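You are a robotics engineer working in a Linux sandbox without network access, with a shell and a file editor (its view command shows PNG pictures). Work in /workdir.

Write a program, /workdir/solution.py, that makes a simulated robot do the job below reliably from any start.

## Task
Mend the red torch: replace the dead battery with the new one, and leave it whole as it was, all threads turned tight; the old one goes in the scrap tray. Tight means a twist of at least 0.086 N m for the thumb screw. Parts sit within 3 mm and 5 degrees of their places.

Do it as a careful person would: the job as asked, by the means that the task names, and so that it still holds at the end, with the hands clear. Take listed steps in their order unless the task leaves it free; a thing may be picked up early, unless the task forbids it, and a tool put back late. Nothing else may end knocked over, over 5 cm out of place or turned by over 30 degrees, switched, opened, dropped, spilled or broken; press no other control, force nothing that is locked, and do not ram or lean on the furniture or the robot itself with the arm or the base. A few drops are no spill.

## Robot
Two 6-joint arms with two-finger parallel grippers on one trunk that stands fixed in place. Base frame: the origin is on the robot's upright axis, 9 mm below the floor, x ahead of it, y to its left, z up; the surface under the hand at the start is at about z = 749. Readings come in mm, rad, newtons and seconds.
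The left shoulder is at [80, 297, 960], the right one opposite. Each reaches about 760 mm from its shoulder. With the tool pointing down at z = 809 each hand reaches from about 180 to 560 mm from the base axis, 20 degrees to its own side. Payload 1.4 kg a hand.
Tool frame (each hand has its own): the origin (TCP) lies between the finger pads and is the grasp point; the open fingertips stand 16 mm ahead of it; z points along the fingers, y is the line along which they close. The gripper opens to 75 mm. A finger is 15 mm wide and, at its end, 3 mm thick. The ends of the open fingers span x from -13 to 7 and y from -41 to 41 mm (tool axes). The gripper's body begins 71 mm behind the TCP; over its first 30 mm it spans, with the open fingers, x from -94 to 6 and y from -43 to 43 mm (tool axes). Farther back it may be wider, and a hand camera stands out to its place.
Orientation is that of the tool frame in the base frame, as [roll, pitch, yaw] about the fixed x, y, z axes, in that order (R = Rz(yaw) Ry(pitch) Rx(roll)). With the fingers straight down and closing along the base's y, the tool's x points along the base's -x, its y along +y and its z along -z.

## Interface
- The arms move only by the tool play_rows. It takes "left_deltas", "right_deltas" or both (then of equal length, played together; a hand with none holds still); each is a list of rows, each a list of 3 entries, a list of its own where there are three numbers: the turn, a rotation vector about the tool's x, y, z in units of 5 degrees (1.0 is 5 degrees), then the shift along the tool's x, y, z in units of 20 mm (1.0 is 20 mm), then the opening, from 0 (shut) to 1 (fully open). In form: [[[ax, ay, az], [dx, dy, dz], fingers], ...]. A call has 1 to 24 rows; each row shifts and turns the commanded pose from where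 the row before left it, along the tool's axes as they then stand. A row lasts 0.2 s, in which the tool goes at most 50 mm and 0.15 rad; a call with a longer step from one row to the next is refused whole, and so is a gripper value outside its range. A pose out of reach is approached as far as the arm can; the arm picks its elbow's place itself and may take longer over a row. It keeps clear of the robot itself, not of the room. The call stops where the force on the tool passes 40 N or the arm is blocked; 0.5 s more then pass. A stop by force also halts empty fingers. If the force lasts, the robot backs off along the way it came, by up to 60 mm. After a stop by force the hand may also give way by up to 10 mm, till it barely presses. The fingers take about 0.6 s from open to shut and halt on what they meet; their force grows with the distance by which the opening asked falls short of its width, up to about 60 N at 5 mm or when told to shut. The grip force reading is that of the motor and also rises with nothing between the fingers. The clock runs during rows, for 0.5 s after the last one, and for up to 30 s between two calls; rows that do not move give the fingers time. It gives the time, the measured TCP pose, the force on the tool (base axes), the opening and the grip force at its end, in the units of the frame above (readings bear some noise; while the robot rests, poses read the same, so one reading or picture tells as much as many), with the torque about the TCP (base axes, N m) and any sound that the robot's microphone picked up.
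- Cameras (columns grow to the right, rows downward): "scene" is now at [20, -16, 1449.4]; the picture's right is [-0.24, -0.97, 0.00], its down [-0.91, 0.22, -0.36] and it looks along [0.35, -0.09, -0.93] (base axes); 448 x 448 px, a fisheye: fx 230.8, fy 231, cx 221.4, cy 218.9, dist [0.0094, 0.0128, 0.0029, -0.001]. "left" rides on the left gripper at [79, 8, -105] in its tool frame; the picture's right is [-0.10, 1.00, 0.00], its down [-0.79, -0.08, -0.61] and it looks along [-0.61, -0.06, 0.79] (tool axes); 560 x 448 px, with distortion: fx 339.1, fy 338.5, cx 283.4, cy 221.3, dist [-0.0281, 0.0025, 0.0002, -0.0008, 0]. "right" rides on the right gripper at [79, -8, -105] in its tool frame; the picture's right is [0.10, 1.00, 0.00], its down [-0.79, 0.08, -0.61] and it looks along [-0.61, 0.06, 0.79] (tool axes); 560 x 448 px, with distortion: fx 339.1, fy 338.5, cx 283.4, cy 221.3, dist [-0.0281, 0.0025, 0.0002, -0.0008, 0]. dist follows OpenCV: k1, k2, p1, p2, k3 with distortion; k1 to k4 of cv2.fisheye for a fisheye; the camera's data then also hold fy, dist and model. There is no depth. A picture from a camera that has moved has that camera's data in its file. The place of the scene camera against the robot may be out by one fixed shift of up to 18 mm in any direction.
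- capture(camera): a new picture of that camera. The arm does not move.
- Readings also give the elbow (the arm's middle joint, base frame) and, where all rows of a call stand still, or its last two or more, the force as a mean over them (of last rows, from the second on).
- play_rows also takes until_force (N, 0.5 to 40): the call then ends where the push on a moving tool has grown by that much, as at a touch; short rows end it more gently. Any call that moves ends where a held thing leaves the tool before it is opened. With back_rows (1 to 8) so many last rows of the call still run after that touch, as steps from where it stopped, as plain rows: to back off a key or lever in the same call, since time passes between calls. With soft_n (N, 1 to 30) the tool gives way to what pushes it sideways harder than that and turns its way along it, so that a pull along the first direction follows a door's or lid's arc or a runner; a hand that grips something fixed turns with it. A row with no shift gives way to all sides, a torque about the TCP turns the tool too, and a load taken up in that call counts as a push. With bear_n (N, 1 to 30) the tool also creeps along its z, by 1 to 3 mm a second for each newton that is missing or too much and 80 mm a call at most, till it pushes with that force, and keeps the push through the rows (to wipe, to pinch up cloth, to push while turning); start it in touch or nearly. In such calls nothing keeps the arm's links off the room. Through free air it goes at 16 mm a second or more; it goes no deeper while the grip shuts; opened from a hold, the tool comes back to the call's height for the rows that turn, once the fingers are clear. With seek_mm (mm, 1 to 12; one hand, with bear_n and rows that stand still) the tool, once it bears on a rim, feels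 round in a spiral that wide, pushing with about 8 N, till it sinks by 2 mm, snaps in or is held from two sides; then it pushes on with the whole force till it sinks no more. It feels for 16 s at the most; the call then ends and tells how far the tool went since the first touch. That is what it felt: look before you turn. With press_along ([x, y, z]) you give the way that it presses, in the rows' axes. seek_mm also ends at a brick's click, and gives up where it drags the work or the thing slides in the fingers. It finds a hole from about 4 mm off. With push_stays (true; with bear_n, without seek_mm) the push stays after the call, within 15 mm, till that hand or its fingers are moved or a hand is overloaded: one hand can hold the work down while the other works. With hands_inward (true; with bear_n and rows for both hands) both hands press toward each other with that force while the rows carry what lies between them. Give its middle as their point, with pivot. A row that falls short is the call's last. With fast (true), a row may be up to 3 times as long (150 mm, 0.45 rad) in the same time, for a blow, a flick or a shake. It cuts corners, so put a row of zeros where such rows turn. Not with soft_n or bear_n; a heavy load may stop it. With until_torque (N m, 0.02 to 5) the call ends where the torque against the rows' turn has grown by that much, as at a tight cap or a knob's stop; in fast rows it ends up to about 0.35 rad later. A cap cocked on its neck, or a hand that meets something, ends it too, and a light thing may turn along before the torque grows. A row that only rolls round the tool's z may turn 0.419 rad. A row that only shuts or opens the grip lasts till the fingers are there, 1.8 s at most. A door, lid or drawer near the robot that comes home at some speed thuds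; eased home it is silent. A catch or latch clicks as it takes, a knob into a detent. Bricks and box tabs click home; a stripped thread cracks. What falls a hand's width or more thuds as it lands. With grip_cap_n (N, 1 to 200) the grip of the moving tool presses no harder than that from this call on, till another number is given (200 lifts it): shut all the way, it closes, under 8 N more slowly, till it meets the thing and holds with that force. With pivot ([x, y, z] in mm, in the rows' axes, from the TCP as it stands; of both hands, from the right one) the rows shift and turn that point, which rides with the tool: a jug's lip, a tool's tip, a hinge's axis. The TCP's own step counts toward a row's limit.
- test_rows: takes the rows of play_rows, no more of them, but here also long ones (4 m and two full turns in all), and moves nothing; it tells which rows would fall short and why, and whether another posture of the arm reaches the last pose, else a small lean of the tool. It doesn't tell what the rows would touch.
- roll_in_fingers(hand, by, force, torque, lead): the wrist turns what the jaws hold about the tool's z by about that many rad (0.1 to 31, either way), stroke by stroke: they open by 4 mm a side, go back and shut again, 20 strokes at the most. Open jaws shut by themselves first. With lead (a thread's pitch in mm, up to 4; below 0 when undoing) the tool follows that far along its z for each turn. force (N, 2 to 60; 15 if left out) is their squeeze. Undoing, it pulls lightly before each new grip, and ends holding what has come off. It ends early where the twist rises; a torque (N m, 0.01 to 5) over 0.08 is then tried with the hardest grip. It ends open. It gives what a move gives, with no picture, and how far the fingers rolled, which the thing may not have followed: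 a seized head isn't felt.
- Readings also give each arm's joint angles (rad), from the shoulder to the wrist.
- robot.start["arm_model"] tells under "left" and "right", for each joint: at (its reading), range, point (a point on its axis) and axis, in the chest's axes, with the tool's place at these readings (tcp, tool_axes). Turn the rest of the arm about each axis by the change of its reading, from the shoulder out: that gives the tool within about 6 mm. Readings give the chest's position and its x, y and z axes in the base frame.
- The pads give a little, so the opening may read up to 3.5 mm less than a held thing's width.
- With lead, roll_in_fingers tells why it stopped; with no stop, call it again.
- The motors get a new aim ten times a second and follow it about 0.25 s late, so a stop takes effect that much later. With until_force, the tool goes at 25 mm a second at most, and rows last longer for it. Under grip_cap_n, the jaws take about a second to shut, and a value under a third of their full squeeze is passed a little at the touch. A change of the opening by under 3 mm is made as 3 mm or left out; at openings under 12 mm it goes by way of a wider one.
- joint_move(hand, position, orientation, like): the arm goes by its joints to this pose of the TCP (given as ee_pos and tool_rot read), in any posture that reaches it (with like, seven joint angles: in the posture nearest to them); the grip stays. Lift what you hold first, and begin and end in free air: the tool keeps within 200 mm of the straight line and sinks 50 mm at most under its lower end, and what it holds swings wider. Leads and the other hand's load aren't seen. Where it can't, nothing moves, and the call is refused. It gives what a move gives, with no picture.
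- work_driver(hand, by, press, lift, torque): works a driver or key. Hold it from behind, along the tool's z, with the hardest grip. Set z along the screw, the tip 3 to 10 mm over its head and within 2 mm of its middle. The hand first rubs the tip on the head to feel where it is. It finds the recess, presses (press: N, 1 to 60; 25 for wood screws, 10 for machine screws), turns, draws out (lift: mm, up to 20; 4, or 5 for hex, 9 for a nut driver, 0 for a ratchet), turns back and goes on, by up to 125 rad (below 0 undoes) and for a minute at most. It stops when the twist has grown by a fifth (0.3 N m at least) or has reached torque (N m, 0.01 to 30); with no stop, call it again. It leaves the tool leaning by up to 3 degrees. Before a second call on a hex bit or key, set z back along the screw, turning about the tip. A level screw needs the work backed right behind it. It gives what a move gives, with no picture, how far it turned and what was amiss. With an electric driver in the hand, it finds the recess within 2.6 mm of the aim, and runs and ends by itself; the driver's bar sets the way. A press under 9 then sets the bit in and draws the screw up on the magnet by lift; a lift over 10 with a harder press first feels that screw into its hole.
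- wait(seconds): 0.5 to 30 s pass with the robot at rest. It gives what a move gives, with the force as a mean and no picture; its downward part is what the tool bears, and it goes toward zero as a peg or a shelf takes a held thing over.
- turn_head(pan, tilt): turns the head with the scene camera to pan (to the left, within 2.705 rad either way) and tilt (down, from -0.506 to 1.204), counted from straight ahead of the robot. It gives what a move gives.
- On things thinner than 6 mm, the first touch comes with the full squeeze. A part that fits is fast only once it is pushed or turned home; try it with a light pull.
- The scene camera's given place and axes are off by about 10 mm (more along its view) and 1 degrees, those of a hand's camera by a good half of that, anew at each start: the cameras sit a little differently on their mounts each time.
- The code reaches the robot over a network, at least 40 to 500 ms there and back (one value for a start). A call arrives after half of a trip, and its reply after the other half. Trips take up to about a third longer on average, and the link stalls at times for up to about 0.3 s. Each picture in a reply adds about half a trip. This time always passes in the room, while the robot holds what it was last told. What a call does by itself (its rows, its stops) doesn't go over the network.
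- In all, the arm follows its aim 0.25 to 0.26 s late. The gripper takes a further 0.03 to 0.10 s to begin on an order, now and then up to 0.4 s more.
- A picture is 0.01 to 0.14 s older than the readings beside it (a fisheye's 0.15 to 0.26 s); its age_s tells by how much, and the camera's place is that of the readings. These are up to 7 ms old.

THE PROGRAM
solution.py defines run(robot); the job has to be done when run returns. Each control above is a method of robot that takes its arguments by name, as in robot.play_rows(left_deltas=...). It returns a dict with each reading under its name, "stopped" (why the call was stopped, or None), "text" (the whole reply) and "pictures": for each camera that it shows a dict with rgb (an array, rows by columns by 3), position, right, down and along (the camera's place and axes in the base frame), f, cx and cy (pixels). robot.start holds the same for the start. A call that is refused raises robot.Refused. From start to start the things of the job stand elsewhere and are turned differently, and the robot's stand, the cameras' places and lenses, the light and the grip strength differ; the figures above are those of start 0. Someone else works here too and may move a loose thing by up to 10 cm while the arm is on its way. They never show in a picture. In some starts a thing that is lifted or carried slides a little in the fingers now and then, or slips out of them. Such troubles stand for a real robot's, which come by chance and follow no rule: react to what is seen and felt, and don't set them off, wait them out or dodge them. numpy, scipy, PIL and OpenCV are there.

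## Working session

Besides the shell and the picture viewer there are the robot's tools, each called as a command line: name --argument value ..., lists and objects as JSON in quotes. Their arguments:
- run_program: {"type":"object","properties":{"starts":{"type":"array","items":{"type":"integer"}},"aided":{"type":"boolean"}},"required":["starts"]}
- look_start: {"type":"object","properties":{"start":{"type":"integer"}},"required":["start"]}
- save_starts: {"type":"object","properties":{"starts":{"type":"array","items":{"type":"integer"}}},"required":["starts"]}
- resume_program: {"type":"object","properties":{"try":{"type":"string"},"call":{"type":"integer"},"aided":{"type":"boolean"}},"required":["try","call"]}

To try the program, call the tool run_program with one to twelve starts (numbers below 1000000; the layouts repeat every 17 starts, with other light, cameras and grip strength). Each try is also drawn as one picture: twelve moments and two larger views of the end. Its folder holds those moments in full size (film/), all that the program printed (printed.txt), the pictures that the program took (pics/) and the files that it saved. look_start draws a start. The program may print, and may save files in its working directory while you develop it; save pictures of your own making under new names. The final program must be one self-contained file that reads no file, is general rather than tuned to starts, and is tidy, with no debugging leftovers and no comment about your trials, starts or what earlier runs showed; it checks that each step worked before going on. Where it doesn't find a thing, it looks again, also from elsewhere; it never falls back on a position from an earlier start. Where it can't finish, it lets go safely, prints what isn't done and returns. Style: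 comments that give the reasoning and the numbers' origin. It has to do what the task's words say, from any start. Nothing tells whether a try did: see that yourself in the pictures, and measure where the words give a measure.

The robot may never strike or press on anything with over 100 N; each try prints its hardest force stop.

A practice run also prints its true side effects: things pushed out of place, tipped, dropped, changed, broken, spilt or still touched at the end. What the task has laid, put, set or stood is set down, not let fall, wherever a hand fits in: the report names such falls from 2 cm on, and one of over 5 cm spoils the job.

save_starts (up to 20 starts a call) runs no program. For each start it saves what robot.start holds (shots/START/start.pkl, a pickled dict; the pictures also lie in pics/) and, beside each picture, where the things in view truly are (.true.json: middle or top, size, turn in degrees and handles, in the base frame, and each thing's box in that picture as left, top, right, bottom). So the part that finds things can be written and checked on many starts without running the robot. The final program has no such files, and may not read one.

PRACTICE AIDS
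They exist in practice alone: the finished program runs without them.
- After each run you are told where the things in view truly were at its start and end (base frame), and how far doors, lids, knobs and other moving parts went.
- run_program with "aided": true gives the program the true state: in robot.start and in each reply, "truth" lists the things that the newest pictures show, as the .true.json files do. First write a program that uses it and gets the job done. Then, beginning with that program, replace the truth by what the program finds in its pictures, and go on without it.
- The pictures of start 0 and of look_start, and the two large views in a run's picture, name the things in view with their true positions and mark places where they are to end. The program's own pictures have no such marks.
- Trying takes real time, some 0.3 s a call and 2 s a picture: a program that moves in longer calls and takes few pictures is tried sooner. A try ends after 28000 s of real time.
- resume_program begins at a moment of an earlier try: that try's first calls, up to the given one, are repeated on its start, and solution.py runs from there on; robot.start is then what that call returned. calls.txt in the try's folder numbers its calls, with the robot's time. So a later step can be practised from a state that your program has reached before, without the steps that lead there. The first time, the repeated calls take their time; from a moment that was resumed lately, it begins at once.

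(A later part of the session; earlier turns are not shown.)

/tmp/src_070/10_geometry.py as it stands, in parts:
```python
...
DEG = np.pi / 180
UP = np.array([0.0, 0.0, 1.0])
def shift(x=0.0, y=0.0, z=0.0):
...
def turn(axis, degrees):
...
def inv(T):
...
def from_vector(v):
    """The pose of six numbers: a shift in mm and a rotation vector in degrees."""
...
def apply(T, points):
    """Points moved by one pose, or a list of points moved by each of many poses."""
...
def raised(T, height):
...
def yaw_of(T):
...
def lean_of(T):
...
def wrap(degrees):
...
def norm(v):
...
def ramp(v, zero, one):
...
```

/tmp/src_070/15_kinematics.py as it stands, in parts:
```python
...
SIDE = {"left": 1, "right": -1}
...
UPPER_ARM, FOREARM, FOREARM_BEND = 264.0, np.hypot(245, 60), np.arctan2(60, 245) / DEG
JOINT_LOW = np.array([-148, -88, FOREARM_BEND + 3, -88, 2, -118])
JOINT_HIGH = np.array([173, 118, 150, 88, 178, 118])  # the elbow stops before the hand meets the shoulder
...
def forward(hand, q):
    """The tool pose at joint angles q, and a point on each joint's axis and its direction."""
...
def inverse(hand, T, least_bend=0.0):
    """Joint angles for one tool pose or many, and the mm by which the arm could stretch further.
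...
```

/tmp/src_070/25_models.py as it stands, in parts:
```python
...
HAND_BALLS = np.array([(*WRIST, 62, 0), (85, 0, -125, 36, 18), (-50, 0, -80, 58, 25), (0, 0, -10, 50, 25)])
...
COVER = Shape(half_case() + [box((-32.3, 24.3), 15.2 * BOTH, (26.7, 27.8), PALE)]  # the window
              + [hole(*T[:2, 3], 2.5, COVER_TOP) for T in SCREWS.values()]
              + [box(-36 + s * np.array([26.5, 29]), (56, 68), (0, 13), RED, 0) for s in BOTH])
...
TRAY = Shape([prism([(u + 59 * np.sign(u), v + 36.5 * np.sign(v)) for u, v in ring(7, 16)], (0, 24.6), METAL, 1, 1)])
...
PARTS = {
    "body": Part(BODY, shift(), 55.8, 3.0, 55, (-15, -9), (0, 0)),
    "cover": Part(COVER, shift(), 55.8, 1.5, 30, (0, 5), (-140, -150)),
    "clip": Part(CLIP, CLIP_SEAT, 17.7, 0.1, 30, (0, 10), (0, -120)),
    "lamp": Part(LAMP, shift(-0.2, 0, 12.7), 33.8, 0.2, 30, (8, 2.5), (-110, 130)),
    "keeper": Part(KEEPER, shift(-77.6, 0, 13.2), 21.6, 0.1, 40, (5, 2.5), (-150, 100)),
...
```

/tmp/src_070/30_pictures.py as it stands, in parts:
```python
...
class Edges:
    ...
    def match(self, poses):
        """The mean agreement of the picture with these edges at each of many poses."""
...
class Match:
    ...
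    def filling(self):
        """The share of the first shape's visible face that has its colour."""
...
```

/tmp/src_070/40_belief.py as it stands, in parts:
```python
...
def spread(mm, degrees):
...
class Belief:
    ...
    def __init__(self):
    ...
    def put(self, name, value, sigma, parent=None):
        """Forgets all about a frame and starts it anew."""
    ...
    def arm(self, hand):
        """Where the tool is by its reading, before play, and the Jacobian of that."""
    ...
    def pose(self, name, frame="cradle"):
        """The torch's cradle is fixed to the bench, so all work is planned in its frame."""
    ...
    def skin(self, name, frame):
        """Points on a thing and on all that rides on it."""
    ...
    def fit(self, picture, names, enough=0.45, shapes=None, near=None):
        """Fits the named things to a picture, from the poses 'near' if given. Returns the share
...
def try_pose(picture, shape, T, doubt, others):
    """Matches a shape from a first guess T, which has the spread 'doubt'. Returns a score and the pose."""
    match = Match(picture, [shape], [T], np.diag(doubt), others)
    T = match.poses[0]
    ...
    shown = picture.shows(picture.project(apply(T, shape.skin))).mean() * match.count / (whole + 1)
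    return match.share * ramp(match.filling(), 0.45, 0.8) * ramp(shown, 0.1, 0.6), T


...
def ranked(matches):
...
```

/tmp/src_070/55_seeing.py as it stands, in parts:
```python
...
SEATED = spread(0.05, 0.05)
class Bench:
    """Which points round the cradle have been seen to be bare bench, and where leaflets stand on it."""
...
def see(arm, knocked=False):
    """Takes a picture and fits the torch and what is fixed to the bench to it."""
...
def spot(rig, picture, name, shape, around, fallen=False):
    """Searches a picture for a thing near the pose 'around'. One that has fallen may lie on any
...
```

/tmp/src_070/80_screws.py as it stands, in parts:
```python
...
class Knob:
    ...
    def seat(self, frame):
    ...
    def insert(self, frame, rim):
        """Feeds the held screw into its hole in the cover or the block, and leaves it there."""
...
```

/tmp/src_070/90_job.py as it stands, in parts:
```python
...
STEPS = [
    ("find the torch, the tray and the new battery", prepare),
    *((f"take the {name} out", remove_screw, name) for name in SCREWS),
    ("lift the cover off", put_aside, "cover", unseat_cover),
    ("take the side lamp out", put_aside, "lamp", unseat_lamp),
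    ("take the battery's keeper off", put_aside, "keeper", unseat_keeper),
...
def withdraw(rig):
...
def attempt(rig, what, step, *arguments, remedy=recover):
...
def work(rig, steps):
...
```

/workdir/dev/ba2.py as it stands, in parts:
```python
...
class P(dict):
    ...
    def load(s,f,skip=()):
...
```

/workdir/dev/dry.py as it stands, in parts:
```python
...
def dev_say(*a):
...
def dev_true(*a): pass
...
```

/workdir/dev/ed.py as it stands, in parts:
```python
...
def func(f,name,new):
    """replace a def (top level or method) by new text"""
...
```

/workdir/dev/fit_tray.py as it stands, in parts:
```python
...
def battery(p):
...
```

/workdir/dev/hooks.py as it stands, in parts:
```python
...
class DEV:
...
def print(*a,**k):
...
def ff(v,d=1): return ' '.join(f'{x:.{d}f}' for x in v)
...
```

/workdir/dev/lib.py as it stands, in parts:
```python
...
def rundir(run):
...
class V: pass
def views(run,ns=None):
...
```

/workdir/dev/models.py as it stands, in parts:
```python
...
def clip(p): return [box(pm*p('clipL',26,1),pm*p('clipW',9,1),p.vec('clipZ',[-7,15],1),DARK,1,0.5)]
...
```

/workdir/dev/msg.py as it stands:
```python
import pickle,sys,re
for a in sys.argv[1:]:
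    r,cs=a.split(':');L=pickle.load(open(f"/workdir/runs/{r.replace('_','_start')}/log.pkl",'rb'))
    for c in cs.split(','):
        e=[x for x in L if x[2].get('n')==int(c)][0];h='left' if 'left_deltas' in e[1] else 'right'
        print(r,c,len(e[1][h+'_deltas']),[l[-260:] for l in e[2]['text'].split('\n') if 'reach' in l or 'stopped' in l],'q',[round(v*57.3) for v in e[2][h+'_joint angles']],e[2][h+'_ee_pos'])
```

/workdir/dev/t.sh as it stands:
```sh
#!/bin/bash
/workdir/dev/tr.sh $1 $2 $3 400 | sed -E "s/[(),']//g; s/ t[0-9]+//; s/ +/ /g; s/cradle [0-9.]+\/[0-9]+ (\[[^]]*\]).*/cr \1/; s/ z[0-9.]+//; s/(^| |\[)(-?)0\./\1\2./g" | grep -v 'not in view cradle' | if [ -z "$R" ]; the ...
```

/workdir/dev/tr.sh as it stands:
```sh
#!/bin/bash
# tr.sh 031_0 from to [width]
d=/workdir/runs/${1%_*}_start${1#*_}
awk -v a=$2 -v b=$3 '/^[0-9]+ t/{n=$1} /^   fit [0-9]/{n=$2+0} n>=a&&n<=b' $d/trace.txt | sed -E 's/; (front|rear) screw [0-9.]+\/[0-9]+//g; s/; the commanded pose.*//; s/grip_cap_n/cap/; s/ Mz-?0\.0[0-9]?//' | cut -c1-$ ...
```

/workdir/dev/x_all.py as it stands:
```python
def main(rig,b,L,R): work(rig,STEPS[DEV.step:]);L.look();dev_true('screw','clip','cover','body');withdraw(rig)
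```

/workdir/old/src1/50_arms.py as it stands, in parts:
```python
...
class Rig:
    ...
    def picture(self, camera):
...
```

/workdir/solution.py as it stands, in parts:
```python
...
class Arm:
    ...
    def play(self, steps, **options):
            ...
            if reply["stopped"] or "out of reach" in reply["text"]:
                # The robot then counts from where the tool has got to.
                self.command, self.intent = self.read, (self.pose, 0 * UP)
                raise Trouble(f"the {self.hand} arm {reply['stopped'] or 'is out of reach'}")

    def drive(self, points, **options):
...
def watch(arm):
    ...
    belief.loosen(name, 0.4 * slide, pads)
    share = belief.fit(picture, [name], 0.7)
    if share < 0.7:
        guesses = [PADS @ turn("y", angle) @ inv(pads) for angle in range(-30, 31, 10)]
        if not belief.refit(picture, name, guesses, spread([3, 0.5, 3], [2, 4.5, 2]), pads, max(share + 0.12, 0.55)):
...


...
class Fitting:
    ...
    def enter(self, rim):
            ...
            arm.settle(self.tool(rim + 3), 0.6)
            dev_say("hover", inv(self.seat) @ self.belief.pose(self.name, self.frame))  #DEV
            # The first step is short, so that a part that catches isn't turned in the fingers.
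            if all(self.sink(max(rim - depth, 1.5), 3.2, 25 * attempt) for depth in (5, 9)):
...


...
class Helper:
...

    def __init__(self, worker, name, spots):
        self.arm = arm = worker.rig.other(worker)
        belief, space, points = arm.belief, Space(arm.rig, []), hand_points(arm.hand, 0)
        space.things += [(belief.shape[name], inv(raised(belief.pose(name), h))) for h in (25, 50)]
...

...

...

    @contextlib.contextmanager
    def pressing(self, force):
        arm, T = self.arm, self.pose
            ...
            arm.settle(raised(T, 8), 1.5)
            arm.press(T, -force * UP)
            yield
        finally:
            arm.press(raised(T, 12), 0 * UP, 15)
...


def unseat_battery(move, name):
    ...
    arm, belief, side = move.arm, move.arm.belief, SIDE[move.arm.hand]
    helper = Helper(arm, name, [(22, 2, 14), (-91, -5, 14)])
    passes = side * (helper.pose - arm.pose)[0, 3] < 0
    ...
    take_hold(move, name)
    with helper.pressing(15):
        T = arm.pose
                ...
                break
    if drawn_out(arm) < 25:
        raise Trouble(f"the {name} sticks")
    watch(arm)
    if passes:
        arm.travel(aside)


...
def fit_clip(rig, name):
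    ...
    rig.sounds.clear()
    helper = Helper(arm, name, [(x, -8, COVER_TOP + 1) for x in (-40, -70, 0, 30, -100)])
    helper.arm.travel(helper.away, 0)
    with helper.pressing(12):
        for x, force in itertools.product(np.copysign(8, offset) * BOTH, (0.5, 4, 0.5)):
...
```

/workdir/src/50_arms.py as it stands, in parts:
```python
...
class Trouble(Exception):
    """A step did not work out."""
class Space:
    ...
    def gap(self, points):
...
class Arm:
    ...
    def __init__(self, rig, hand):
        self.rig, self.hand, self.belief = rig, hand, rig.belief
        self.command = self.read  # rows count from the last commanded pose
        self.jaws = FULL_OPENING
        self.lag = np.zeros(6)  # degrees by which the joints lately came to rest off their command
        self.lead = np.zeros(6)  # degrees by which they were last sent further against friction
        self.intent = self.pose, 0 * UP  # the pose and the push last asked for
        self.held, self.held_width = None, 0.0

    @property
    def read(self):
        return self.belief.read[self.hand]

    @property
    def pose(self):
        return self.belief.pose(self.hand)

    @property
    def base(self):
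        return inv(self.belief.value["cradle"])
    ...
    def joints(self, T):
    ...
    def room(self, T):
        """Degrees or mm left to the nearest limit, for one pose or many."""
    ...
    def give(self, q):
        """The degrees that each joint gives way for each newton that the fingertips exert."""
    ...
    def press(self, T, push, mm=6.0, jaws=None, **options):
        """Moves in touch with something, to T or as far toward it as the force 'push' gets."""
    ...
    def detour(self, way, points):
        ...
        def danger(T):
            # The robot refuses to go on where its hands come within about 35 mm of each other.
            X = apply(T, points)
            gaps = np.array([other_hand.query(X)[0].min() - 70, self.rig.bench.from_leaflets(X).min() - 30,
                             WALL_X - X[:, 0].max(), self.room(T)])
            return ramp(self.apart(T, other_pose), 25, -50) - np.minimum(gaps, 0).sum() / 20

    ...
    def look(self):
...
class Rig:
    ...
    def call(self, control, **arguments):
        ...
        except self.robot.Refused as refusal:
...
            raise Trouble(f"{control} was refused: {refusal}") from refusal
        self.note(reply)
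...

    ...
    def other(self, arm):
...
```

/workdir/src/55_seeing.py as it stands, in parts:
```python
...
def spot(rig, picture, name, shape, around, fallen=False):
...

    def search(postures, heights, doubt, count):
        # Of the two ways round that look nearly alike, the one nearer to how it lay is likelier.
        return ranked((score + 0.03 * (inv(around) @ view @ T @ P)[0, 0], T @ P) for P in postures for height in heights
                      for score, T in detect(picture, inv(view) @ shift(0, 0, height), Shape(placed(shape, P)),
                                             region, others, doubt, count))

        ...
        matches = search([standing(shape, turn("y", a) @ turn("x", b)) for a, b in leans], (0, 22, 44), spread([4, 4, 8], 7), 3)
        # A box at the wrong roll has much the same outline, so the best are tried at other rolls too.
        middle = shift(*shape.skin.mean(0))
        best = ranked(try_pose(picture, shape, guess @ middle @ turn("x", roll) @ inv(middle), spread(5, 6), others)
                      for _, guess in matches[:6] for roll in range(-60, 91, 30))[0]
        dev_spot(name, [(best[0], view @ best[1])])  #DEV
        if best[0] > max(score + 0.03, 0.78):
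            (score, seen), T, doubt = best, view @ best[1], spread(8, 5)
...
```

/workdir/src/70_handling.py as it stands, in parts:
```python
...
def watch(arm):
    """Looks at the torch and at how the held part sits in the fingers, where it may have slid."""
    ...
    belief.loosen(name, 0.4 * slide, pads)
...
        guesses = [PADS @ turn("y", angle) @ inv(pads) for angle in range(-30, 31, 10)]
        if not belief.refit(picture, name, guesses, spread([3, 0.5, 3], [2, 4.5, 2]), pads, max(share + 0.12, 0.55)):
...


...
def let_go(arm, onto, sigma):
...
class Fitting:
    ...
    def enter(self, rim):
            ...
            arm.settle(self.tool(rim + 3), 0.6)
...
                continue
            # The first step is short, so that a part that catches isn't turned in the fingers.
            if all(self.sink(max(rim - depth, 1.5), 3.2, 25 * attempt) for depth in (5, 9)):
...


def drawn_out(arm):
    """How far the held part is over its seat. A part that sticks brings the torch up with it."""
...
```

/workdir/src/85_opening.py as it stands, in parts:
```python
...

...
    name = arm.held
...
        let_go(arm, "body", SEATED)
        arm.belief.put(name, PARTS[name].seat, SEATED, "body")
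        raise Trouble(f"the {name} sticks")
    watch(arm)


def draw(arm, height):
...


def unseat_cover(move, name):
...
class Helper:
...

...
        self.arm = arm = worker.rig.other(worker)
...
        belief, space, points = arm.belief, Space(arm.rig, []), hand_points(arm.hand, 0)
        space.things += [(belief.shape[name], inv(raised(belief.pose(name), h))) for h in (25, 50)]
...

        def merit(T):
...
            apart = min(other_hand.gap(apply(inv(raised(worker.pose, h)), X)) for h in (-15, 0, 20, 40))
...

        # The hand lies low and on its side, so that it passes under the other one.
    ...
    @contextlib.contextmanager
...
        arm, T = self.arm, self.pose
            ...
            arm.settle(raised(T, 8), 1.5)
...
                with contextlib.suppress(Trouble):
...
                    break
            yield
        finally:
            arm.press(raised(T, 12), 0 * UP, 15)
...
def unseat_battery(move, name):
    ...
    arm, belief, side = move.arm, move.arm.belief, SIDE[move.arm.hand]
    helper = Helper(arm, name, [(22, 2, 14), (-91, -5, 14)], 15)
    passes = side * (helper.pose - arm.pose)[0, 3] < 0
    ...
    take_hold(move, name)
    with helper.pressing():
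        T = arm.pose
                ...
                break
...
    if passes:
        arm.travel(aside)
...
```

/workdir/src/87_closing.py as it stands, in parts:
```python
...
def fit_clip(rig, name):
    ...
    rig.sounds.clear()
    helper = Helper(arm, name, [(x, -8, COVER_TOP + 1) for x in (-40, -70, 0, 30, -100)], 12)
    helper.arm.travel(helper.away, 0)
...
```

View /tmp/m.png

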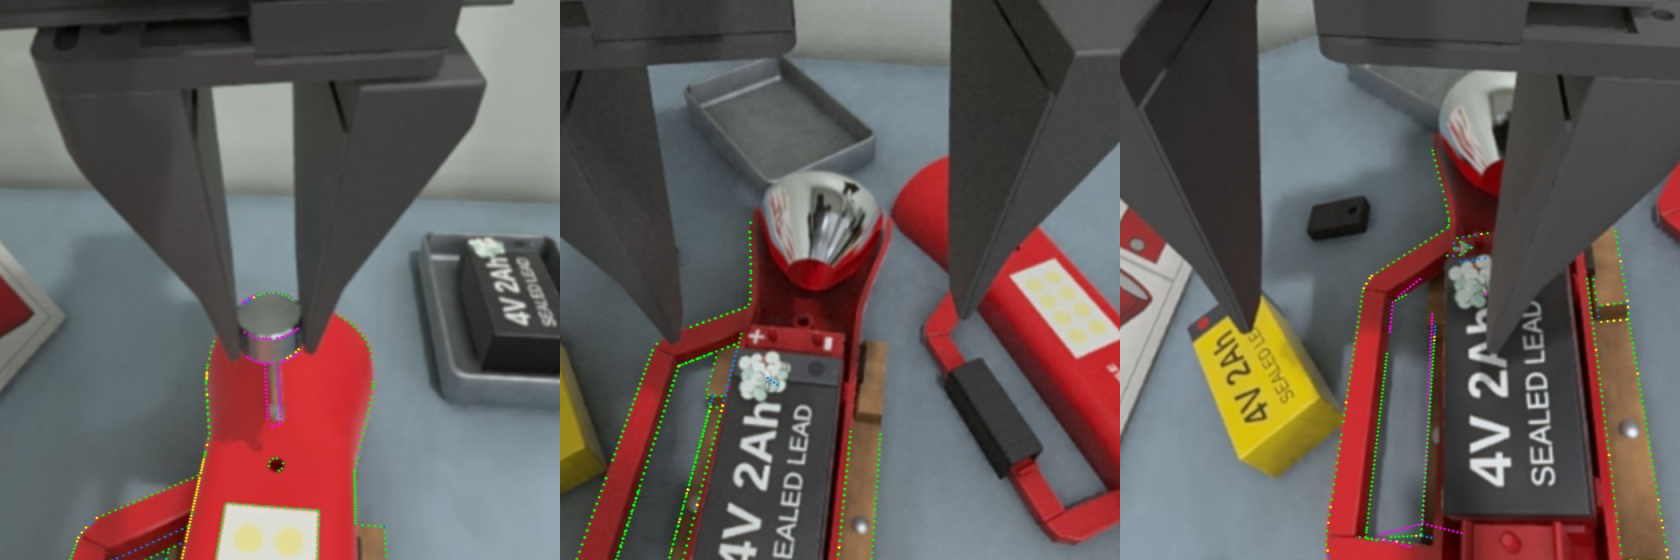

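```bash
cd /workdir && cat > /tmp/e.py <<'EOF'
from dev.ed import *
sub('50','''                # The robot then counts from where the tool has got to.
                self.command, self.intent = self.read, (self.pose, 0 * UP)
                raise Trouble(f"the {self.hand} arm {reply['stopped'] or 'is out of reach'}")
''','''                self.command = self.read
                if not reply["stopped"] or inverse(self.hand, self.read)[0][2] < FOREARM_BEND + 10:
                    self.relax()
                self.intent = self.pose, 0 * UP
                raise Trouble(f"the {self.hand} arm {reply['stopped'] or 'is out of reach'}")

    def relax(self):
        """Commands the pose that the tool has. A stop does that by itself, but after a row that falls
        short the command is unknown, and a straight elbow might go on to bend the wrong way."""
        q = np.clip(inverse(self.hand, self.read, 10)[0], JOINT_LOW, JOINT_HIGH)
        T = forward(self.hand, q)[0]
        with contextlib.suppress(Trouble):
            reply = self.rig.call("joint_move", hand=self.hand, position=T[:3, 3].tolist(),
                                  orientation=Rotation.from_matrix(T[:3, :3]).as_euler("xyz").tolist(),
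                                  like=(np.insert(q, 2, 0) * DEG).tolist())
            self.command = self.read if reply["stopped"] else T
''')
sub('50','''            raise Trouble(f"{control} was refused''','''            dev_say("refused", refusal)  #DEV
            raise Trouble(f"{control} was refused''')
sub('85','''    def __init__(self, worker, name, spots):
        self.arm = arm = worker.rig.other(worker)
''','''    def __init__(self, worker, name, spots, force):
        self.arm = arm = worker.rig.other(worker)
        self.push = -force * UP
''')
sub('85','''            X = apply(T, points)
            apart = min(other_hand.gap(apply(inv(raised(worker.pose, h)), X)) for h in (-15, 0, 20, 40))
            return min(arm.room(T), apart, 3 * space.gap(X[points[:, 2] < -10]), 15)
''','''            X, q = apply(T, points), arm.joints(T)[0]
            apart = min(other_hand.gap(apply(inv(raised(worker.pose, h)), X)) for h in (-15, 0, 20, 40))
            command = arm.base @ forward(arm.hand, q + arm.give(q) @ self.push)[0]
            return min(arm.room(T), 10 + arm.room(command) / 3, apart, 3 * space.gap(X[points[:, 2] < -10]), 15)
''')
sub('85','def pressing(self, force):','def pressing(self):')
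sub('85','''            arm.press(T, -force * UP)
            yield
''','''            for share in (1, 0.85, 0.7, 0.55):  # the command lies far below the tool, where the trunk may bar it
                with contextlib.suppress(Trouble):
                    arm.press(T, share * self.push)
                    break
            yield
''')
sub('85','[(22, 2, 14), (-91, -5, 14)])','[(22, 2, 14), (-91, -5, 14)], 15)')
sub('85','helper.pressing(15)','helper.pressing()')
sub('85','''    if drawn_out(arm) < 25:
        raise Trouble(f"the {name} sticks")
    watch(arm)
''','''    check_drawn(arm, T, 25)
''')
func('85','draw','''
def check_drawn(arm, start, height):
    """Checks that the held part is that high over its seat. If the torch has come along, it is set down again."""
    name = arm.held
    if drawn_out(arm) < height:
        arm.press(start, 0 * UP, 4)
        let_go(arm, "body", SEATED)
        arm.belief.put(name, PARTS[name].seat, SEATED, "body")
        raise Trouble(f"the {name} sticks")
    watch(arm)


def draw(arm, height):
    start = arm.intent[0]
    arm.press(raised(start, height), 0 * UP, 4)
    check_drawn(arm, start, 8)
''')
sub('87','30, -100)])','30, -100)], 12)')
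sub('87','helper.pressing(12)','helper.pressing()')
sub('70','''    share = belief.fit(picture, [name], 0.7)
    if share < 0.7:
''','''    enough = 0.7 if PARTS[name].weight > 1 else 0.4  # a heavy part swings far once it slides
    share = belief.fit(picture, [name], enough)
    if share < enough:
''')
sub('70','''            dev_say("hover", inv(self.seat) @ self.belief.pose(self.name, self.frame))  #DEV
''','''            miss = inv(self.seat) @ self.belief.pose(self.name, self.frame)
            dev_say("hover", miss)  #DEV
            if norm(miss[:2, 3]) > 6:
                continue
''')
sub('30','''    return match.share * ramp(match.filling(), 0.45, 0.8) * ramp(shown, 0.1, 0.6), T
''','''    # Nor can other things reach into a solid one.
    overlap = 0 if shape in (COVER, TRAY) else -min(shape.gap(apply(inv(T) @ P, other.skin)) for other, P in others)
    return match.share * ramp(match.filling(), 0.45, 0.8) * ramp(shown, 0.1, 0.6) * ramp(overlap, 25, 5), T
''')
open('dev/x_all.py','w').write('''def main(rig,b,L,R):
    if DEV.n: attempt(rig,'recover',recover,remedy=free_hands)
    work(rig,STEPS[DEV.step:]);L.look();dev_true('screw','clip','cover','body');withdraw(rig)
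''')
EOF
PYTHONPATH=. python3 /tmp/e.py; sed -n '/^def loadsnap/,$p' dev/lib.py; sed -n '/def scene/,/^$/p' src/40_belief.py; grep -l "spot" runs/0[5-7]*/trace.txt | xargs grep -c "left the tool}" | grep -v ":0"; grep -B1 -A2 "spot.* l[1-9][0-9]" runs/0[5-7]*/trace.txt | grep "fit [0-9]*[lr] .* \(battery\|cover\) " | sed -E 's/runs.([0-9]+)_start([0-9]+).trace.txt- +fit ([0-9]+)[lr] ([0-9.]+).* ((dead|new) battery|cover) .*/\1_\2:\3:\5/' | sort -u | tr '\n' ';'
```

```text
def loadsnap(run,n):
    d=rundir(run);r=V();blob=pickle.load(open(d+'/snaps.pkl','rb'))[n];r.start=pickle.loads(zlib.decompress(blob))[2];rig=Rig(r);dev_resume(rig,(n,base64.b64encode(blob)));return rig
    def scene(self, view, without=()):
        """The hands and the things, but for those named, each with its pose seen from 'view'."""
        shapes = {**self.shape, **{hand: gripper(hand, round(self.opening[hand]), False) for hand in SIDE}}
        return [(shape, inv(view) @ self.pose(name)) for name, shape in shapes.items() if name not in without]

056_8:271:new battery;057_8:273:new battery;057_8:308:new battery;057_8:349:new battery;059_2:238:cover;064_107:345:new battery;064_107:382:new battery;064_107:419:new battery;068_118:412:cover;070_0:274:dead battery;070_8:253:dead battery;070_8:256:dead battery;Traceback (most recent call last):
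  File "/tmp/e.py", line 85, in <module>
    sub('30','''    return match.share * ramp(match.filling(), 0.45, 0.8) * ramp(shown, 0.1, 0.6), T
    ~~~^^^^^^^^^^^^^^^^^^^^^^^^^^^^^^^^^^^^^^^^^^^^^^^^^^^^^^^^^^^^^^^^^^^^^^^^^^^^^^^^^^^^^^^^^^^^^
    ''','''    # Nor can other things reach into a solid one.
    ^^^^^^^^^^^^^^^^^^^^^^^^^^^^^^^^^^^^^^^^^^^^^^^^^^^^^^^^^
        overlap = 0 if shape in (COVER, TRAY) else -min(shape.gap(apply(inv(T) @ P, other.skin)) for other, P in others)
        ^^^^^^^^^^^^^^^^^^^^^^^^^^^^^^^^^^^^^^^^^^^^^^^^^^^^^^^^^^^^^^^^^^^^^^^^^^^^^^^^^^^^^^^^^^^^^^^^^^^^^^^^^^^^^^^^
        return match.share * ramp(match.filling(), 0.45, 0.8) * ramp(shown, 0.1, 0.6) * ramp(overlap, 25, 5), T
        ^^^^^^^^^^^^^^^^^^^^^^^^^^^^^^^^^^^^^^^^^^^^^^^^^^^^^^^^^^^^^^^^^^^^^^^^^^^^^^^^^^^^^^^^^^^^^^^^^^^^^^^
    ''')
    ^^^^
  File "/workdir/dev/ed.py", line 4, in sub
    s=open(f).read();assert s.count(a)==1,(f,a,s.count(a));open(f,'w').write(s.replace(a,b))
                            ^^^^^^^^^^^^^
AssertionError: ('/workdir/src/30_pictures.py', '    return match.share * ramp(match.filling(), 0.45, 0.8) * ramp(shown, 0.1, 0.6), T\n', 0)
```

```bash
cd /workdir && cat > /tmp/e.py <<'EOF'
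from dev.ed import *
sub('55','''        # A box at the wrong roll has much the same outline, so the best are tried at other rolls too.
        middle = shift(*shape.skin.mean(0))
        best = ranked(try_pose(picture, shape, guess @ middle @ turn("x", roll) @ inv(middle), spread(5, 6), others)
                      for _, guess in matches[:6] for roll in range(-60, 91, 30))[0]
''','''        # A box at the wrong roll has much the same outline, so the best are tried at other rolls too.
        middle, seat = shift(*shape.skin.mean(0)), belief.pose("body", picture.camera) @ PARTS[name].seat
        guesses = [T @ middle @ turn("x", roll) @ inv(middle) for _, T in matches[:6] for roll in range(-60, 91, 30)]
        guesses += [seat @ shift(x, 0, z) for x in (-8, 0, 8) for z in (0, 6, 14)]
        best = ranked(plausible(*try_pose(picture, shape, T, spread(5, 6), others)) for T in guesses)[0]
''')
sub('55','''    def search(postures, heights, doubt, count):
        # Of the two ways round that look nearly alike, the one nearer to how it lay is likelier.
        return ranked((score + 0.03 * (inv(around) @ view @ T @ P)[0, 0], T @ P) for P in postures for height in heights
''','''    def plausible(score, T):
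        # Nothing reaches into a battery. Of two ways round that look alike, the one it had is likelier.
        overlap = -min(shape.gap(apply(inv(T) @ P, other.skin)) for other, P in others) if "battery" in name else 0
        return score * ramp(overlap, 35, 5) + 0.03 * (inv(around) @ view @ T)[0, 0], T

    def search(postures, heights, doubt, count):
        return ranked(plausible(score, T @ P) for P in postures for height in heights
''')
sub('55','if best[0] > max(score + 0.03, 0.78):','if best[0] > max(score + 0.05, 0.8):')
open('dev/x_all.py','w').write('''def main(rig,b,L,R):
    if DEV.n: attempt(rig,'recover',recover,remedy=free_hands)
    work(rig,STEPS[DEV.step:]);L.look();dev_true('screw','clip','cover','body');withdraw(rig)
''')
EOF
PYTHONPATH=. python3 /tmp/e.py; cat > dev/fallen.py <<'EOF'
exec(open('/workdir/dev/lib.py').read())
import multiprocessing
DEV.verbose=False
cases=sys.argv[1:] or '056_8:271:new;057_8:273:new;057_8:308:new;057_8:349:new;059_2:238:cover;064_107:345:new;064_107:382:new;064_107:419:new;068_118:412:cover;070_0:274:dead;070_8:253:dead;070_8:256:dead'.split(';')
def one(c):
    run,n,name=c.split(':');name=[k for k in PARTS if k.startswith(name)][0]
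    v=views(run,[int(n)])[0];b=v.b;rig=V();rig.belief=b;rig.bench=Bench();a=V();a.belief=b;a.look=lambda:v.pic;a.hand=v.h
    see(a,True);t0=time.time();ok=spot(rig,v.pic,name,PARTS[name].shape,b.pose(name),True)
    X=b.skin(name,'cradle');t=[t for t in v.truth if name.split()[0] in t['name'] and 'centre' in t];s=int(run.split('_')[1])
    L=pickle.load(open(rundir(run)+'/snaps.pkl','rb'));TT=pickle.loads(zlib.decompress(list(L.values())[0]))[3]
    return f"{c} {ok} seen {ff((X.min(0)+X.max(0))/2,0)} yaw {yaw_of(b.pose(name)):.0f} lean {lean_of(b.pose(name)):.0f} | true "+(f"{ff(apply(inv(TT),t[0]['centre']),0)} yaw {wrap(t[0]['yaw']-yaw_of(TT)):.0f} tilt {t[0].get('tilt')}" if t else '')+f' {time.time()-t0:.0f}s'
with multiprocessing.Pool(2) as p:
    for r in p.imap(one,cases): builtins.print(r,flush=True)
EOF
OMP_NUM_THREADS=1 python3 dev/fallen.py; grep SNAP runs/070_start1/trace.txt | sed -n 6p; grep SNAP runs/070_start184/trace.txt | tail -7; grep SNAP runs/070_start109/trace.txt | sed -n 12p
```

```text
056_8:271:new False seen -21 27 101 yaw 8 lean 0 | true -47 -106 21 yaw 37 tilt 161 50s
057_8:273:new True seen -32 1 47 yaw 1 lean 31 | true -31 2 48 yaw 1 tilt 31 50s
057_8:308:new True seen 218 -149 22 yaw 7 lean 90 | true 220 -147 22 yaw 6 tilt 90 5s
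057_8:349:new True seen 224 -134 22 yaw 2 lean 90 | true 226 -134 22 yaw 2 tilt 90 7s
059_2:238:cover True seen -114 -47 43 yaw -20 lean 44 | true -114 -49 48 yaw -21 tilt 45 62s
064_107:345:new True seen -398 205 7 yaw -41 lean 13 | true -402 198 18 yaw -36 tilt 0 39s
064_107:382:new False seen -398 205 7 yaw -41 lean 13 | true -543 227 18 yaw -27 tilt 0 37s
064_107:419:new False seen -398 205 7 yaw -41 lean 13 | true -544 226 18 yaw -27 tilt 0 39s
068_118:412:cover True seen 3 17 55 yaw -0 lean 0 | true 4 16 60 yaw 0 tilt 0 65s
070_0:274:dead True seen -35 -177 46 yaw -92 lean 89 | true -34 -188 15 yaw 1 tilt 0 4s
070_8:253:dead True seen -30 0 45 yaw 1 lean 4 | true -28 0 42 yaw 1 tilt 5 34s
070_8:256:dead False seen -36 24 42 yaw 1 lean 54 | true -28 0 42 yaw 1 tilt 5 38s
== SNAP 229 6 battery's keeper off (511 s)
== SNAP 406 10 side lamp back (849 s)
== SNAP 434 11 cover back (909 s)
== SNAP 451 trouble (960 s)
== SNAP 458 trouble (967 s)
== SNAP 477 trouble (1015 s)
== SNAP 505 trouble (1105 s)
== SNAP 505 end (1105 s)
== SNAP 438 12 handle's clip on (863 s)
```

```bash
cd /workdir && dev/t.sh 070_0 262 296 130 | grep -v " cr \["; python3 dev/build.py dev/x_all.py 070_1:229 070_8:249 070_220:241 070_184:434 070_109:438
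```

```text
 fit 262l .66 NO dead battery .66/209 [-.8 -.0 .0 -.0 1.0 -.1]
 fit 262l .98 dead battery .98/210 [-9.1 -.0 2.3 -.3 19.8 .2]
263 L1 tip[41.3 -148.6 26.4] push[.1 -.1 .1] o43.6 g49 
264 L2 tip[41.6 -150.3 19.5] push[.1 .1 -2.2] o43.6 g49 
265 L1 tip[41.2 -150.0 20.0] push[.1 -.0 -.2] o43.6 g49 
266 L2 tip[41.0 -150.1 19.8] push[.1 -.1 -.2] o57.6 g0 
267 L2 tip[41.5 -148.4 64.2] push[.1 -.0 .1] o57.6 g0 
 fit 268l .91 dead battery .91/216 [-.1 .8 -2.4 -.8 2.8 -.3]
 > plan dead battery right 0 0 0 0 0 25 197 -125 0
269 L19 tip[-275.0 75.3 225.9] push[.0 .2 -1.1] o74.8 g0 
270 R15 tip[43.6 -151.3 65.3] push[-.2 .0 -.7] o75.0 g0 
 fit 271r .02 NO dead battery .03/213 [.9 1.6 -.3 -.2 .0 -.8]
 spot dead battery .55 [21 -280 1 90 l0]
272 R15 tip[254.5 -331.9 223.5] push[-.3 -.2 .9] o75.0 g0 
273 L18 tip[6.7 -149.8 137.2] push[.2 -.2 -.2] o74.8 g0 
 fit 274l .88 body .88/226 [1.5 1.7 -2.8 -2.0 -.8 -1.1]
 spot dead battery .84 [-35 -192 46 -109 l88]
 spot dead battery .62 [-16 -220 22 0 l89]
 fit 274l .79 dead battery .79/100 [-.2 -.8 -1.7 -.0 1.3 -.0]
Trying to put the dead battery in the scrap tray: the dead battery has tipped over.
 > at plan < reach_for < fetch < scrap
== SNAP 274 trouble 628 s
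 > plan dead battery right 180 0 0 0 0 13 160 149 156
275 L19 tip[-278.5 76.8 223.0] push[.1 -.2 .5] o74.8 g0 
276 R16 tip[-34.7 -175.3 123.2] push[.3 -.2 .8] o56.0 g0 
 fit 277r .22 NO dead battery .22/119 [.4 -.6 -1.3 .1 .4 .5]
 spot dead battery .84 [-37 -188 2 1 l1]
 spot dead battery .91 [-39 -187 12 1 l1]
 fit 277r .90 dead battery .90/185 [-.1 .7 .6 1.6 .0 .1]
 > plan dead battery right 180 16 0 0 0 11 -60 -170 -45
278 R24 tip[-36.6 -193.1 79.9] push[-.1 .4 -.7] o75.0 g0 
279 R2 tip[-41.8 -187.9 79.4] push[-.1 .4 -1.1] o75.0 g0 
 fit 280r .30 NO dead battery .30/190 [.7 -.4 -2.9 1.4 -.1 -1.8]
 spot dead battery .72 [-36 -188 0 1 l2]
 spot dead battery .95 [-3 -192 33 180 l3]
 fit 280r .95 dead battery .95/160 [-.0 -.0 .0 -.1 .0 .0]
 > plan dead battery right 180 0 0 0 0 16 -60 -170 -45
281 R24 tip[-8.3 -198.6 98.2] push[.1 -.0 .1] o75.0 g0 
282 R2 tip[-2.7 -194.1 99.1] push[-.2 .2 -.4] o75.0 g0 
 fit 283r .22 NO dead battery .22/191 [4.6 1.7 -.5 1.6 .7 .2]
 spot dead battery .97 [-35 -188 -1 1 l0]
 fit 283r 1.00 dead battery 1.00/124 [-.2 .0 -.5 .0 -.1 .0]
 > plan dead battery right 180 12 0 0 0 11 -60 -170 -45
284 R24 tip[-33.3 -191.6 67.3] push[.1 -.1 -.2] o75.0 g0 
285 R2 tip[-37.2 -187.8 66.8] push[.0 -.0 -.6] o75.0 g0 
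 fit 286r .61 dead battery .61/189 [-1.3 -.3 .1 .1 .4 -.4]
287 R2 tip[-36.3 -190.2 36.4] push[.1 -.3 .6] o75.0 g0 
 fit 288r .99 dead battery .99/207 [.3 .1 -.2 .1 .5 .2]
289 R1 tip[-37.5 -190.1 36.2] push[.1 -.0 .4] o75.0 g0 
290 R2 tip[-38.9 -188.6 19.1] push[.1 -.0 .0] o75.0 g0 
291 R1 tip[-37.2 -189.3 18.6] push[-.1 .2 -.1] o75.0 g0 
292 R2 cap=50 tip[-37.0 -188.6 18.4] push[-.0 .0 .2] o43.6 g47 
293 R1 tip[-37.7 -189.8 38.6] push[-.2 .5 -1.0] o43.6 g47 
294 R8 tip[-60.0 -168.8 38.7] push[.0 -.4 .1] o43.6 g47 
 fit 295r .91 dead battery .91/169 [-.2 .0 .4 .1 -.0 -.0]
296 R1 tip[-61.2 -168.7 27.7] push[.1 .1 -.6] o43.6 g47 
```

resume_program --try "runs/070_start220" --call 241 --aided true

```text
start 220: the program ran to its end; ended at 565 s after 114 calls; force stops 0; side effects: none; picture: runs/071_start220/film.png
truly, at the start (base frame, mm): new battery middle [599.0, -186.0, 762.0], turned 76.0 degrees; case cover middle [455.0, -59.0, 807.0], turned -83.0 degrees; grip clip middle [498.0, -18.0, 790.0], turned -83.0 degrees; thumb screw middle [429.0, 41.0, 806.0], turned -83.0 degrees; scrap tray top [340.0, -270.0, 751.0], turned -83.0 degrees; scrap tray middle [340.0, -270.0, 760.0], turned -83.0 degrees; brown mailer right outer wall middle [309.0, 381.0, 749.0], turned to -0.0 degrees (shut 90.0, open 0.0); brown mailer right wall top middle [313.0, 346.0, 749.0], turned to -0.0 degrees (shut 90.0, open 0.0); brown mailer right front ear middle [226.0, 384.0, 749.0], turned to -0.0 degrees (shut 90.0, open 0.0); torch body middle [455.0, -59.0, 784.0], turned -83.0 degrees; brown mailer middle [295.0, 495.0, 749.0], turned -83.0 degrees; brown mailer right back ear middle [388.0, 403.0, 749.0], turned to 0.0 degrees (shut 90.0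, open 0.0); brown mailer front wall middle [213.0, 485.0, 749.0], turned to 0.0 degrees (shut 90.0, open 0.0); brown mailer right inner wall middle [317.0, 313.0, 749.0], turned to -0.0 degrees (shut 90.0, open 0.0); brown mailer back wall middle [378.0, 505.0, 749.0], turned to -0.0 degrees (shut 90.0, open 0.0); brown mailer right lid wing middle [470.0, 420.0, 749.0], turned to 0.0 degrees (shut 90.0, open 0.0)
truly, at the end (base frame, mm): new battery middle [599.0, -186.0, 762.0], turned 76.0 degrees; case cover middle [324.0, 108.0, 767.0], turned -83.0 degrees; battery keeper middle [428.0, 137.0, 752.0], turned -83.0 degrees; grip clip middle [367.0, 149.0, 758.0], turned -83.0 degrees; thumb screw middle [514.0, 134.0, 774.0], turned -13.0 degrees; dead battery middle [437.0, -29.0, 785.0], turned -83.0 degrees; torch body middle [456.0, -60.0, 784.0], turned -83.0 degrees; leaflet middle [747.0, 5.0, 880.0], turned -87.0 degrees; scrap tray middle [340.0, -270.0, 760.0], turned -83.0 degrees; brown mailer right back ear middle [388.0, 403.0, 749.0], turned to 0.0 degrees (shut 90.0, open 0.0); brown mailer right lid wing middle [470.0, 420.0, 749.0], turned to 0.0 degrees (shut 90.0, open 0.0); brown mailer right outer wall middle [309.0, 381.0, 749.0], turned to -0.0 degrees (shut 90.0, open 0.0)
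truly, parts that move: brown mailer right outer wall turns from 90 (shut) to 0 (open) degrees: -0 at the start, -0 to -0 on the way, -0 at the end; brown mailer right wall top turns from 90 (shut) to 0 (open) degrees: -0 at the start, -0 to -0 on the way, -0 at the end; brown mailer right front ear turns from 90 (shut) to 0 (open) degrees: -0 at the start, -0 to -0 on the way, -0 at the end; brown mailer right back ear turns from 90 (shut) to 0 (open) degrees: 0 at the start, 0 to 0 on the way, 0 at the end; brown mailer front wall turns from 90 (shut) to 0 (open) degrees: 0 at the start, 0 to 0 on the way, 0 at the end; brown mailer right inner wall turns from 90 (shut) to 0 (open) degrees: -0 at the start, -0 to -0 on the way, -0 at the end; brown mailer back wall turns from 90 (shut) to 0 (open) degrees: -0 at the start, -0 to -0 on the way, -0 at the end; brown mailer right lid wing turns from 90 (shut) to 0 (open) degrees: 0 at the start, 0 to 0 on the way, 0 at the end
314 the right arm is out of reach
326 the right arm is out of reach
339 19 (left hand): the arm was blocked (arm near the other arm)
354 the right arm is out of reach
FAILED RuntimeError('too many')
```

```bash
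cd /workdir && dev/t.sh 071_220 241 252 150 | grep -v " cr \[";  dev/t.sh 071_220 309 340 130 | grep -v " cr \["; python3 dev/msg.py 071_220:313,325,339
```

```text
242 L2 tip[10.6 8.8 95.9] push[.2 .1 -1.4] o54.2 g0 
243 L3 tip[7.1 6.4 144.3] push[.2 .4 .1] o54.2 g0 
244 L20 tip[-488.5 -69.4 229.1] push[-.1 .4 -2.8] o74.9 g0 
245 R14 tip[21.3 -19.2 132.4] push[.4 .2 1.0] o74.9 g0 
 fit 246r .89 body .89/143 [-3.1 .4 -.1 1.6 -.1 .1]
 spot cover .32 [5 -7 36 178 l90]
 spot cover .88 [2 -0 41 0 l0]
 fit 246r .89 cover .89/233 [-.0 -.1 -.0 .1 -.0 -.0]
 true case cover 1.0 14.4 60.0 yaw 0 tilt 0 40 79
 true torch body 1.0 14.4 37.0 yaw 0 tilt 0 1 73
 > plan cover right 180 0 0 0 0 26 -180 -110 0
247 R10 tip[1.1 -2.2 112.1] push[.1 .2 .4] o74.9 g0 
 fit 248r .94 cover .94/284 [-.8 .2 -.4 .1 .0 .1]
249 R2 tip[1.8 .0 84.4] push[.1 -.0 .4] o74.9 g0 
 fit 250r .90 cover .90/321 [.6 -.0 .2 -.1 .2 -.1]
251 R4 tip[3.7 -.1 44.6] push[-.2 -.1 .4] o74.9 g0 
252 R1 tip[1.6 .1 47.3] push[-.0 -.0 -.6] o74.9 g0 
310 L2 tip[-31.6 .8 42.6] push[-.0 -.0 -.2] o53.9 g0 
 > hold 15 -91.3 -17.7 62.4 -121.9 5.5 -3.0
311 L2 tip[-32.2 .1 67.2] push[-.1 .0 .1] o53.9 g0 
312 L5 tip[-91.7 73.8 86.5] push[.2 -.0 -.0] o53.9 g0 
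313 R21 tip[-48.6 -82.3 130.5] push[-1.5 12.3 .2] o0.0 g43 
314 Rjoint_move position=[344.8999999999999 -23.79999999999995 881.4999999999999] orientation=[-2.2550000000000003 .08699999999999
Trying to put the dead battery in the scrap tray: the right arm is out of reach.
 > at play < drive < follow < travel < unseat_battery < fetch < scrap
== SNAP 314 trouble 635 s
315 L2 tip[-91.7 72.4 85.2] push[.1 -.0 .4] o61.9 g0 
316 L3 tip[-93.9 71.9 134.0] push[-.0 .0 .4] o61.9 g0 
 > slid .94
 > plan dead battery left 0 8 0 0 0 15 40 -110 0 right 180 0 0 40 197 -126 -0
317 R20 tip[277.1 -143.4 228.0] push[.0 .5 -2.3] o74.9 g0 
318 L4 tip[-29.7 -.8 87.3] push[-.1 .0 .1] o53.9 g0 
320 L2 tip[-29.2 1.3 65.4] push[.1 .2 -1.5] o53.9 g0 
322 L1 tip[-32.0 1.7 61.1] push[-.0 .0 -.3] o53.9 g0 
323 L2 tip[-32.6 .9 41.9] push[-.2 .0 .1] o53.9 g0 
 > hold 15 -91.3 -17.7 62.4 -121.9 5.5 -3.0
324 L2 tip[-36.0 -.4 68.3] push[.2 .1 .9] o53.9 g0 
325 L5 tip[-91.3 76.2 90.0] push[.0 .0 -1.1] o53.9 g0 
326 R21 tip[-54.1 -79.2 129.9] push[-1.9 11.4 .4] o0.0 g28 
 > refused it found no way there; nothing moved
Trying to put the dead battery in the scrap tray: the right arm is out of reach.
 > at play < drive < follow < travel < unseat_battery < fetch < scrap
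== SNAP 326 trouble 651 s
327 L2 tip[-89.8 78.2 95.4] push[.0 .0 -2.2] o61.9 g0 
328 L3 tip[-90.2 79.0 148.3] push[.4 .1 -1.0] o61.9 g0 
 > slid .95
 > plan dead battery left 0 8 0 0 0 15 20 -110 0 right 180 0 0 43 197 -126 -0
329 R20 tip[274.0 -140.5 226.6] push[-.1 -.1 -1.0] o74.9 g0 
330 L4 tip[-31.4 -.9 84.8] push[-.2 .0 .8] o53.9 g0 
332 L1 tip[-35.3 -3.2 57.9] push[-.2 -.1 .7] o53.9 g0 
334 L1 tip[-31.5 1.0 61.2] push[-.1 -.0 -.3] o53.9 g0 
335 L2 tip[-32.4 1.9 42.1] push[-.1 -.1 .0] o53.9 g0 
336 L1 tip[-32.9 1.1 40.7] push[-.0 .1 .3] o53.9 g0 
 > hold 15 -91.3 -17.7 62.4 -121.9 5.5 -3.0
337 L2 tip[-34.0 1.2 67.0] push[.1 -.0 1.1] o53.9 g0 
338 L5 tip[-93.4 77.6 87.6] push[.1 -.2 -.7] o53.9 g0 
339 R21 tip[-29.7 -87.2 129.5] push[-2.1 11.4 1.1] o0.0 g30 {stopped: stopped in row 19 left hand: the arm was blocked arm near th
Trying to put the dead battery in the scrap tray: the right arm stopped in row 19 left hand: the arm was blocked arm near the othe
 > at play < drive < follow < travel < unseat_battery < fetch < scrap
== SNAP 339 trouble 667 s
340 L2 tip[-90.3 80.8 97.6] push[-.3 -.0 -2.8] o61.9 g0 
071_220 313 21 ['right hand out of reach, approached as far as the arm can: row 18 (row 18: the arm would meet the other arm; short by 5.0 mm and 0.017 rad)'] q [64, 24, 0, 115, 16, 136, -27] [344.9, -23.8, 881.5]
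071_220 325 5 [] q [31, 72, 0, 17, 85, 81, -55] [506.2, 43.8, 857.4]
071_220 339 21 ['right hand out of reach, approached as far as the arm can: row 19 (row 19: the arm would meet the other arm; short by 30.0 mm and 0.07 rad)', 'stopped in row 19 (left hand): the arm was blocked (arm near the other arm); the commanded pose is now the measured one'] q [63, 22, 0, 118, 16, 136, -26] [342.1, -42.8, 880.4]
```

```bash
cd /workdir && cat > /tmp/c.py <<'EOF'
exec(open('/workdir/dev/lib.py').read())
import re,collections
def P(o,h):
    T=shift(*o[h+'_ee_pos']);T[:3,:3]=Rotation.from_euler('xyz',o[h+'_tool_rot']).as_matrix();return T
N=['up','fore','w1','wr','cam','body','fing']
def pts(h,C):
    q=inverse(h,C)[0];J=forward(h,q)[1]
    return [np.linspace(J[1],J[2],8),np.linspace(J[2],J[3],8)[:-1],J[3:4]]+[x[None] for x in apply(C,HAND_BALLS[:,:3])]
def D(A,B): return np.array([[norm(a[:,None]-b).min() for b in B] for a in A])
ok=[];bad=[]
for d in sorted(glob.glob('runs/0[4-7]*_start*')):
    try: L=pickle.load(open(d+'/log.pkl','rb'))
    except Exception: continue
    C={h:P(L[0][2],h) for h in SIDE};sync={h:True for h in SIDE}
    for n,k,o in L[1:]:
        for h in SIDE:
            if h+'_deltas' not in k: continue
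            g=[x for x in SIDE if x!=h][0];O=P(o,g);near=norm(O[:3,3]-P(o,h)[:3,3])<330 or norm(O[:3,3]-C[h][:3,3])<330
            m=re.search(r'(?:arm can:|stopped in) row (\d+)',o['text']);rows=k[h+'_deltas'][:int(m[1]) if m else None];B=near and pts(g,C[g])
            for i,(r,s,_) in enumerate(rows):
                C[h]=C[h]@from_vector(np.r_[np.array(s)*20,np.array(r)*5])
                if near and all(sync.values()) and not(m and i==len(rows)-1) and norm(C[h][:3,3]-P(o,h)[:3,3])<900 and C[h][2,3]>770 and C[g][2,3]>770: ok.append(D(pts(h,C[h]),B))
            if "meet the other arm" in o['text'] and all(sync.values()): bad.append((d[5:],o['n'],h[0],re.search(r'short by ([\d.]+)',o['text'])[1],D(pts(h,C[h]),pts(g,C[g]))))
            if 'out of reach' in o['text']: sync[h]=False
            if 'now the measured' in o['text']: C[h]=P(o,h);sync[h]=True
ok=np.array(ok);M=np.minimum(ok.min(0),ok.min(0).T);print(len(ok),N);print(M.round(0))
for *a,X in bad:
    E=X-M;i=np.argsort(E.ravel())[:4];print(*a,[f'{N[j//7]}-{N[j%7]} {X.ravel()[j]:.0f}({E.ravel()[j]:.0f})' for j in i], 'closest',[f'{N[j//7]}-{N[j%7]} {X.ravel()[j]:.0f}' for j in np.argsort(X.ravel())[:3]])
EOF
OMP_NUM_THREADS=1 python3 /tmp/c.py; python3 -c "
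import cv2,numpy as np,glob
f=sorted(glob.glob('runs/071_start220/film/*'));print(f[-3:]);a=cv2.imread(f[-1]);print(a.shape);cv2.imwrite('/tmp/m.png',a)"
```

```text
10316 ['up', 'fore', 'w1', 'wr', 'cam', 'body', 'fing']
[[282. 161. 132. 136. 205.  95. 123.]
 [161. 149. 116. 122. 149. 125. 160.]
 [132. 116. 165. 136. 140. 129. 151.]
 [136. 122. 136. 145. 105. 103. 106.]
 [205. 149. 140. 105. 129.  67.  70.]
 [ 95. 125. 129. 103.  67. 106.  61.]
 [123. 160. 151. 106.  70.  61.  44.]]
054_start10 204 r 14.0 ['w1-body 146(17)', 'w1-fing 178(27)', 'w1-wr 166(30)', 'w1-w1 211(45)'] closest ['w1-body 146', 'wr-fing 157', 'wr-body 161']
054_start3 230 r 21.0 ['body-w1 127(-3)', 'body-fore 132(7)', 'fing-w1 160(9)', 'fing-wr 116(10)'] closest ['fing-body 103', 'fing-wr 116', 'body-wr 123']
054_start6 325 l 22.0 ['wr-fing 159(53)', 'w1-body 185(56)', 'w1-fing 207(56)', 'wr-body 162(58)'] closest ['wr-fing 159', 'wr-body 162', 'cam-fing 183']
058_start11 41 l 12.0 ['wr-up 131(-4)', 'fing-up 123(1)', 'body-up 96(1)', 'cam-up 233(27)'] closest ['body-up 96', 'fing-up 123', 'wr-up 131']
059_start10 279 l 11.0 ['body-w1 118(-11)', 'body-wr 95(-8)', 'body-fore 120(-6)', 'wr-fore 123(1)'] closest ['body-wr 95', 'body-w1 118', 'body-fore 120']
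068_start106 223 r 35.0 ['w1-up 103(-29)', 'fore-up 135(-26)', 'wr-up 111(-24)', 'fore-fore 132(-17)'] closest ['fing-cam 88', 'body-cam 95', 'w1-fore 103']
068_start220 313 r 16.0 ['body-fore 136(10)', 'wr-fore 136(14)', 'fing-fore 181(21)', 'fing-wr 132(26)'] closest ['fing-body 97', 'fing-fing 131', 'fing-wr 132']
071_start220 313 r 5.0 ['wr-up 155(20)', 'wr-fore 155(34)', 'body-fore 164(39)', 'w1-up 175(43)'] closest ['wr-up 155', 'wr-fore 155', 'body-fore 164']
071_start220 353 r 7.0 ['wr-up 153(18)', 'wr-fore 153(32)', 'body-fore 162(37)', 'w1-up 173(41)'] closest ['wr-up 153', 'wr-fore 153', 'body-fore 162']
['runs/071_start220/film/09_338s.png', 'runs/071_start220/film/10_478s.png', 'runs/071_start220/film/11_565s.png']
(400, 640, 3)
```

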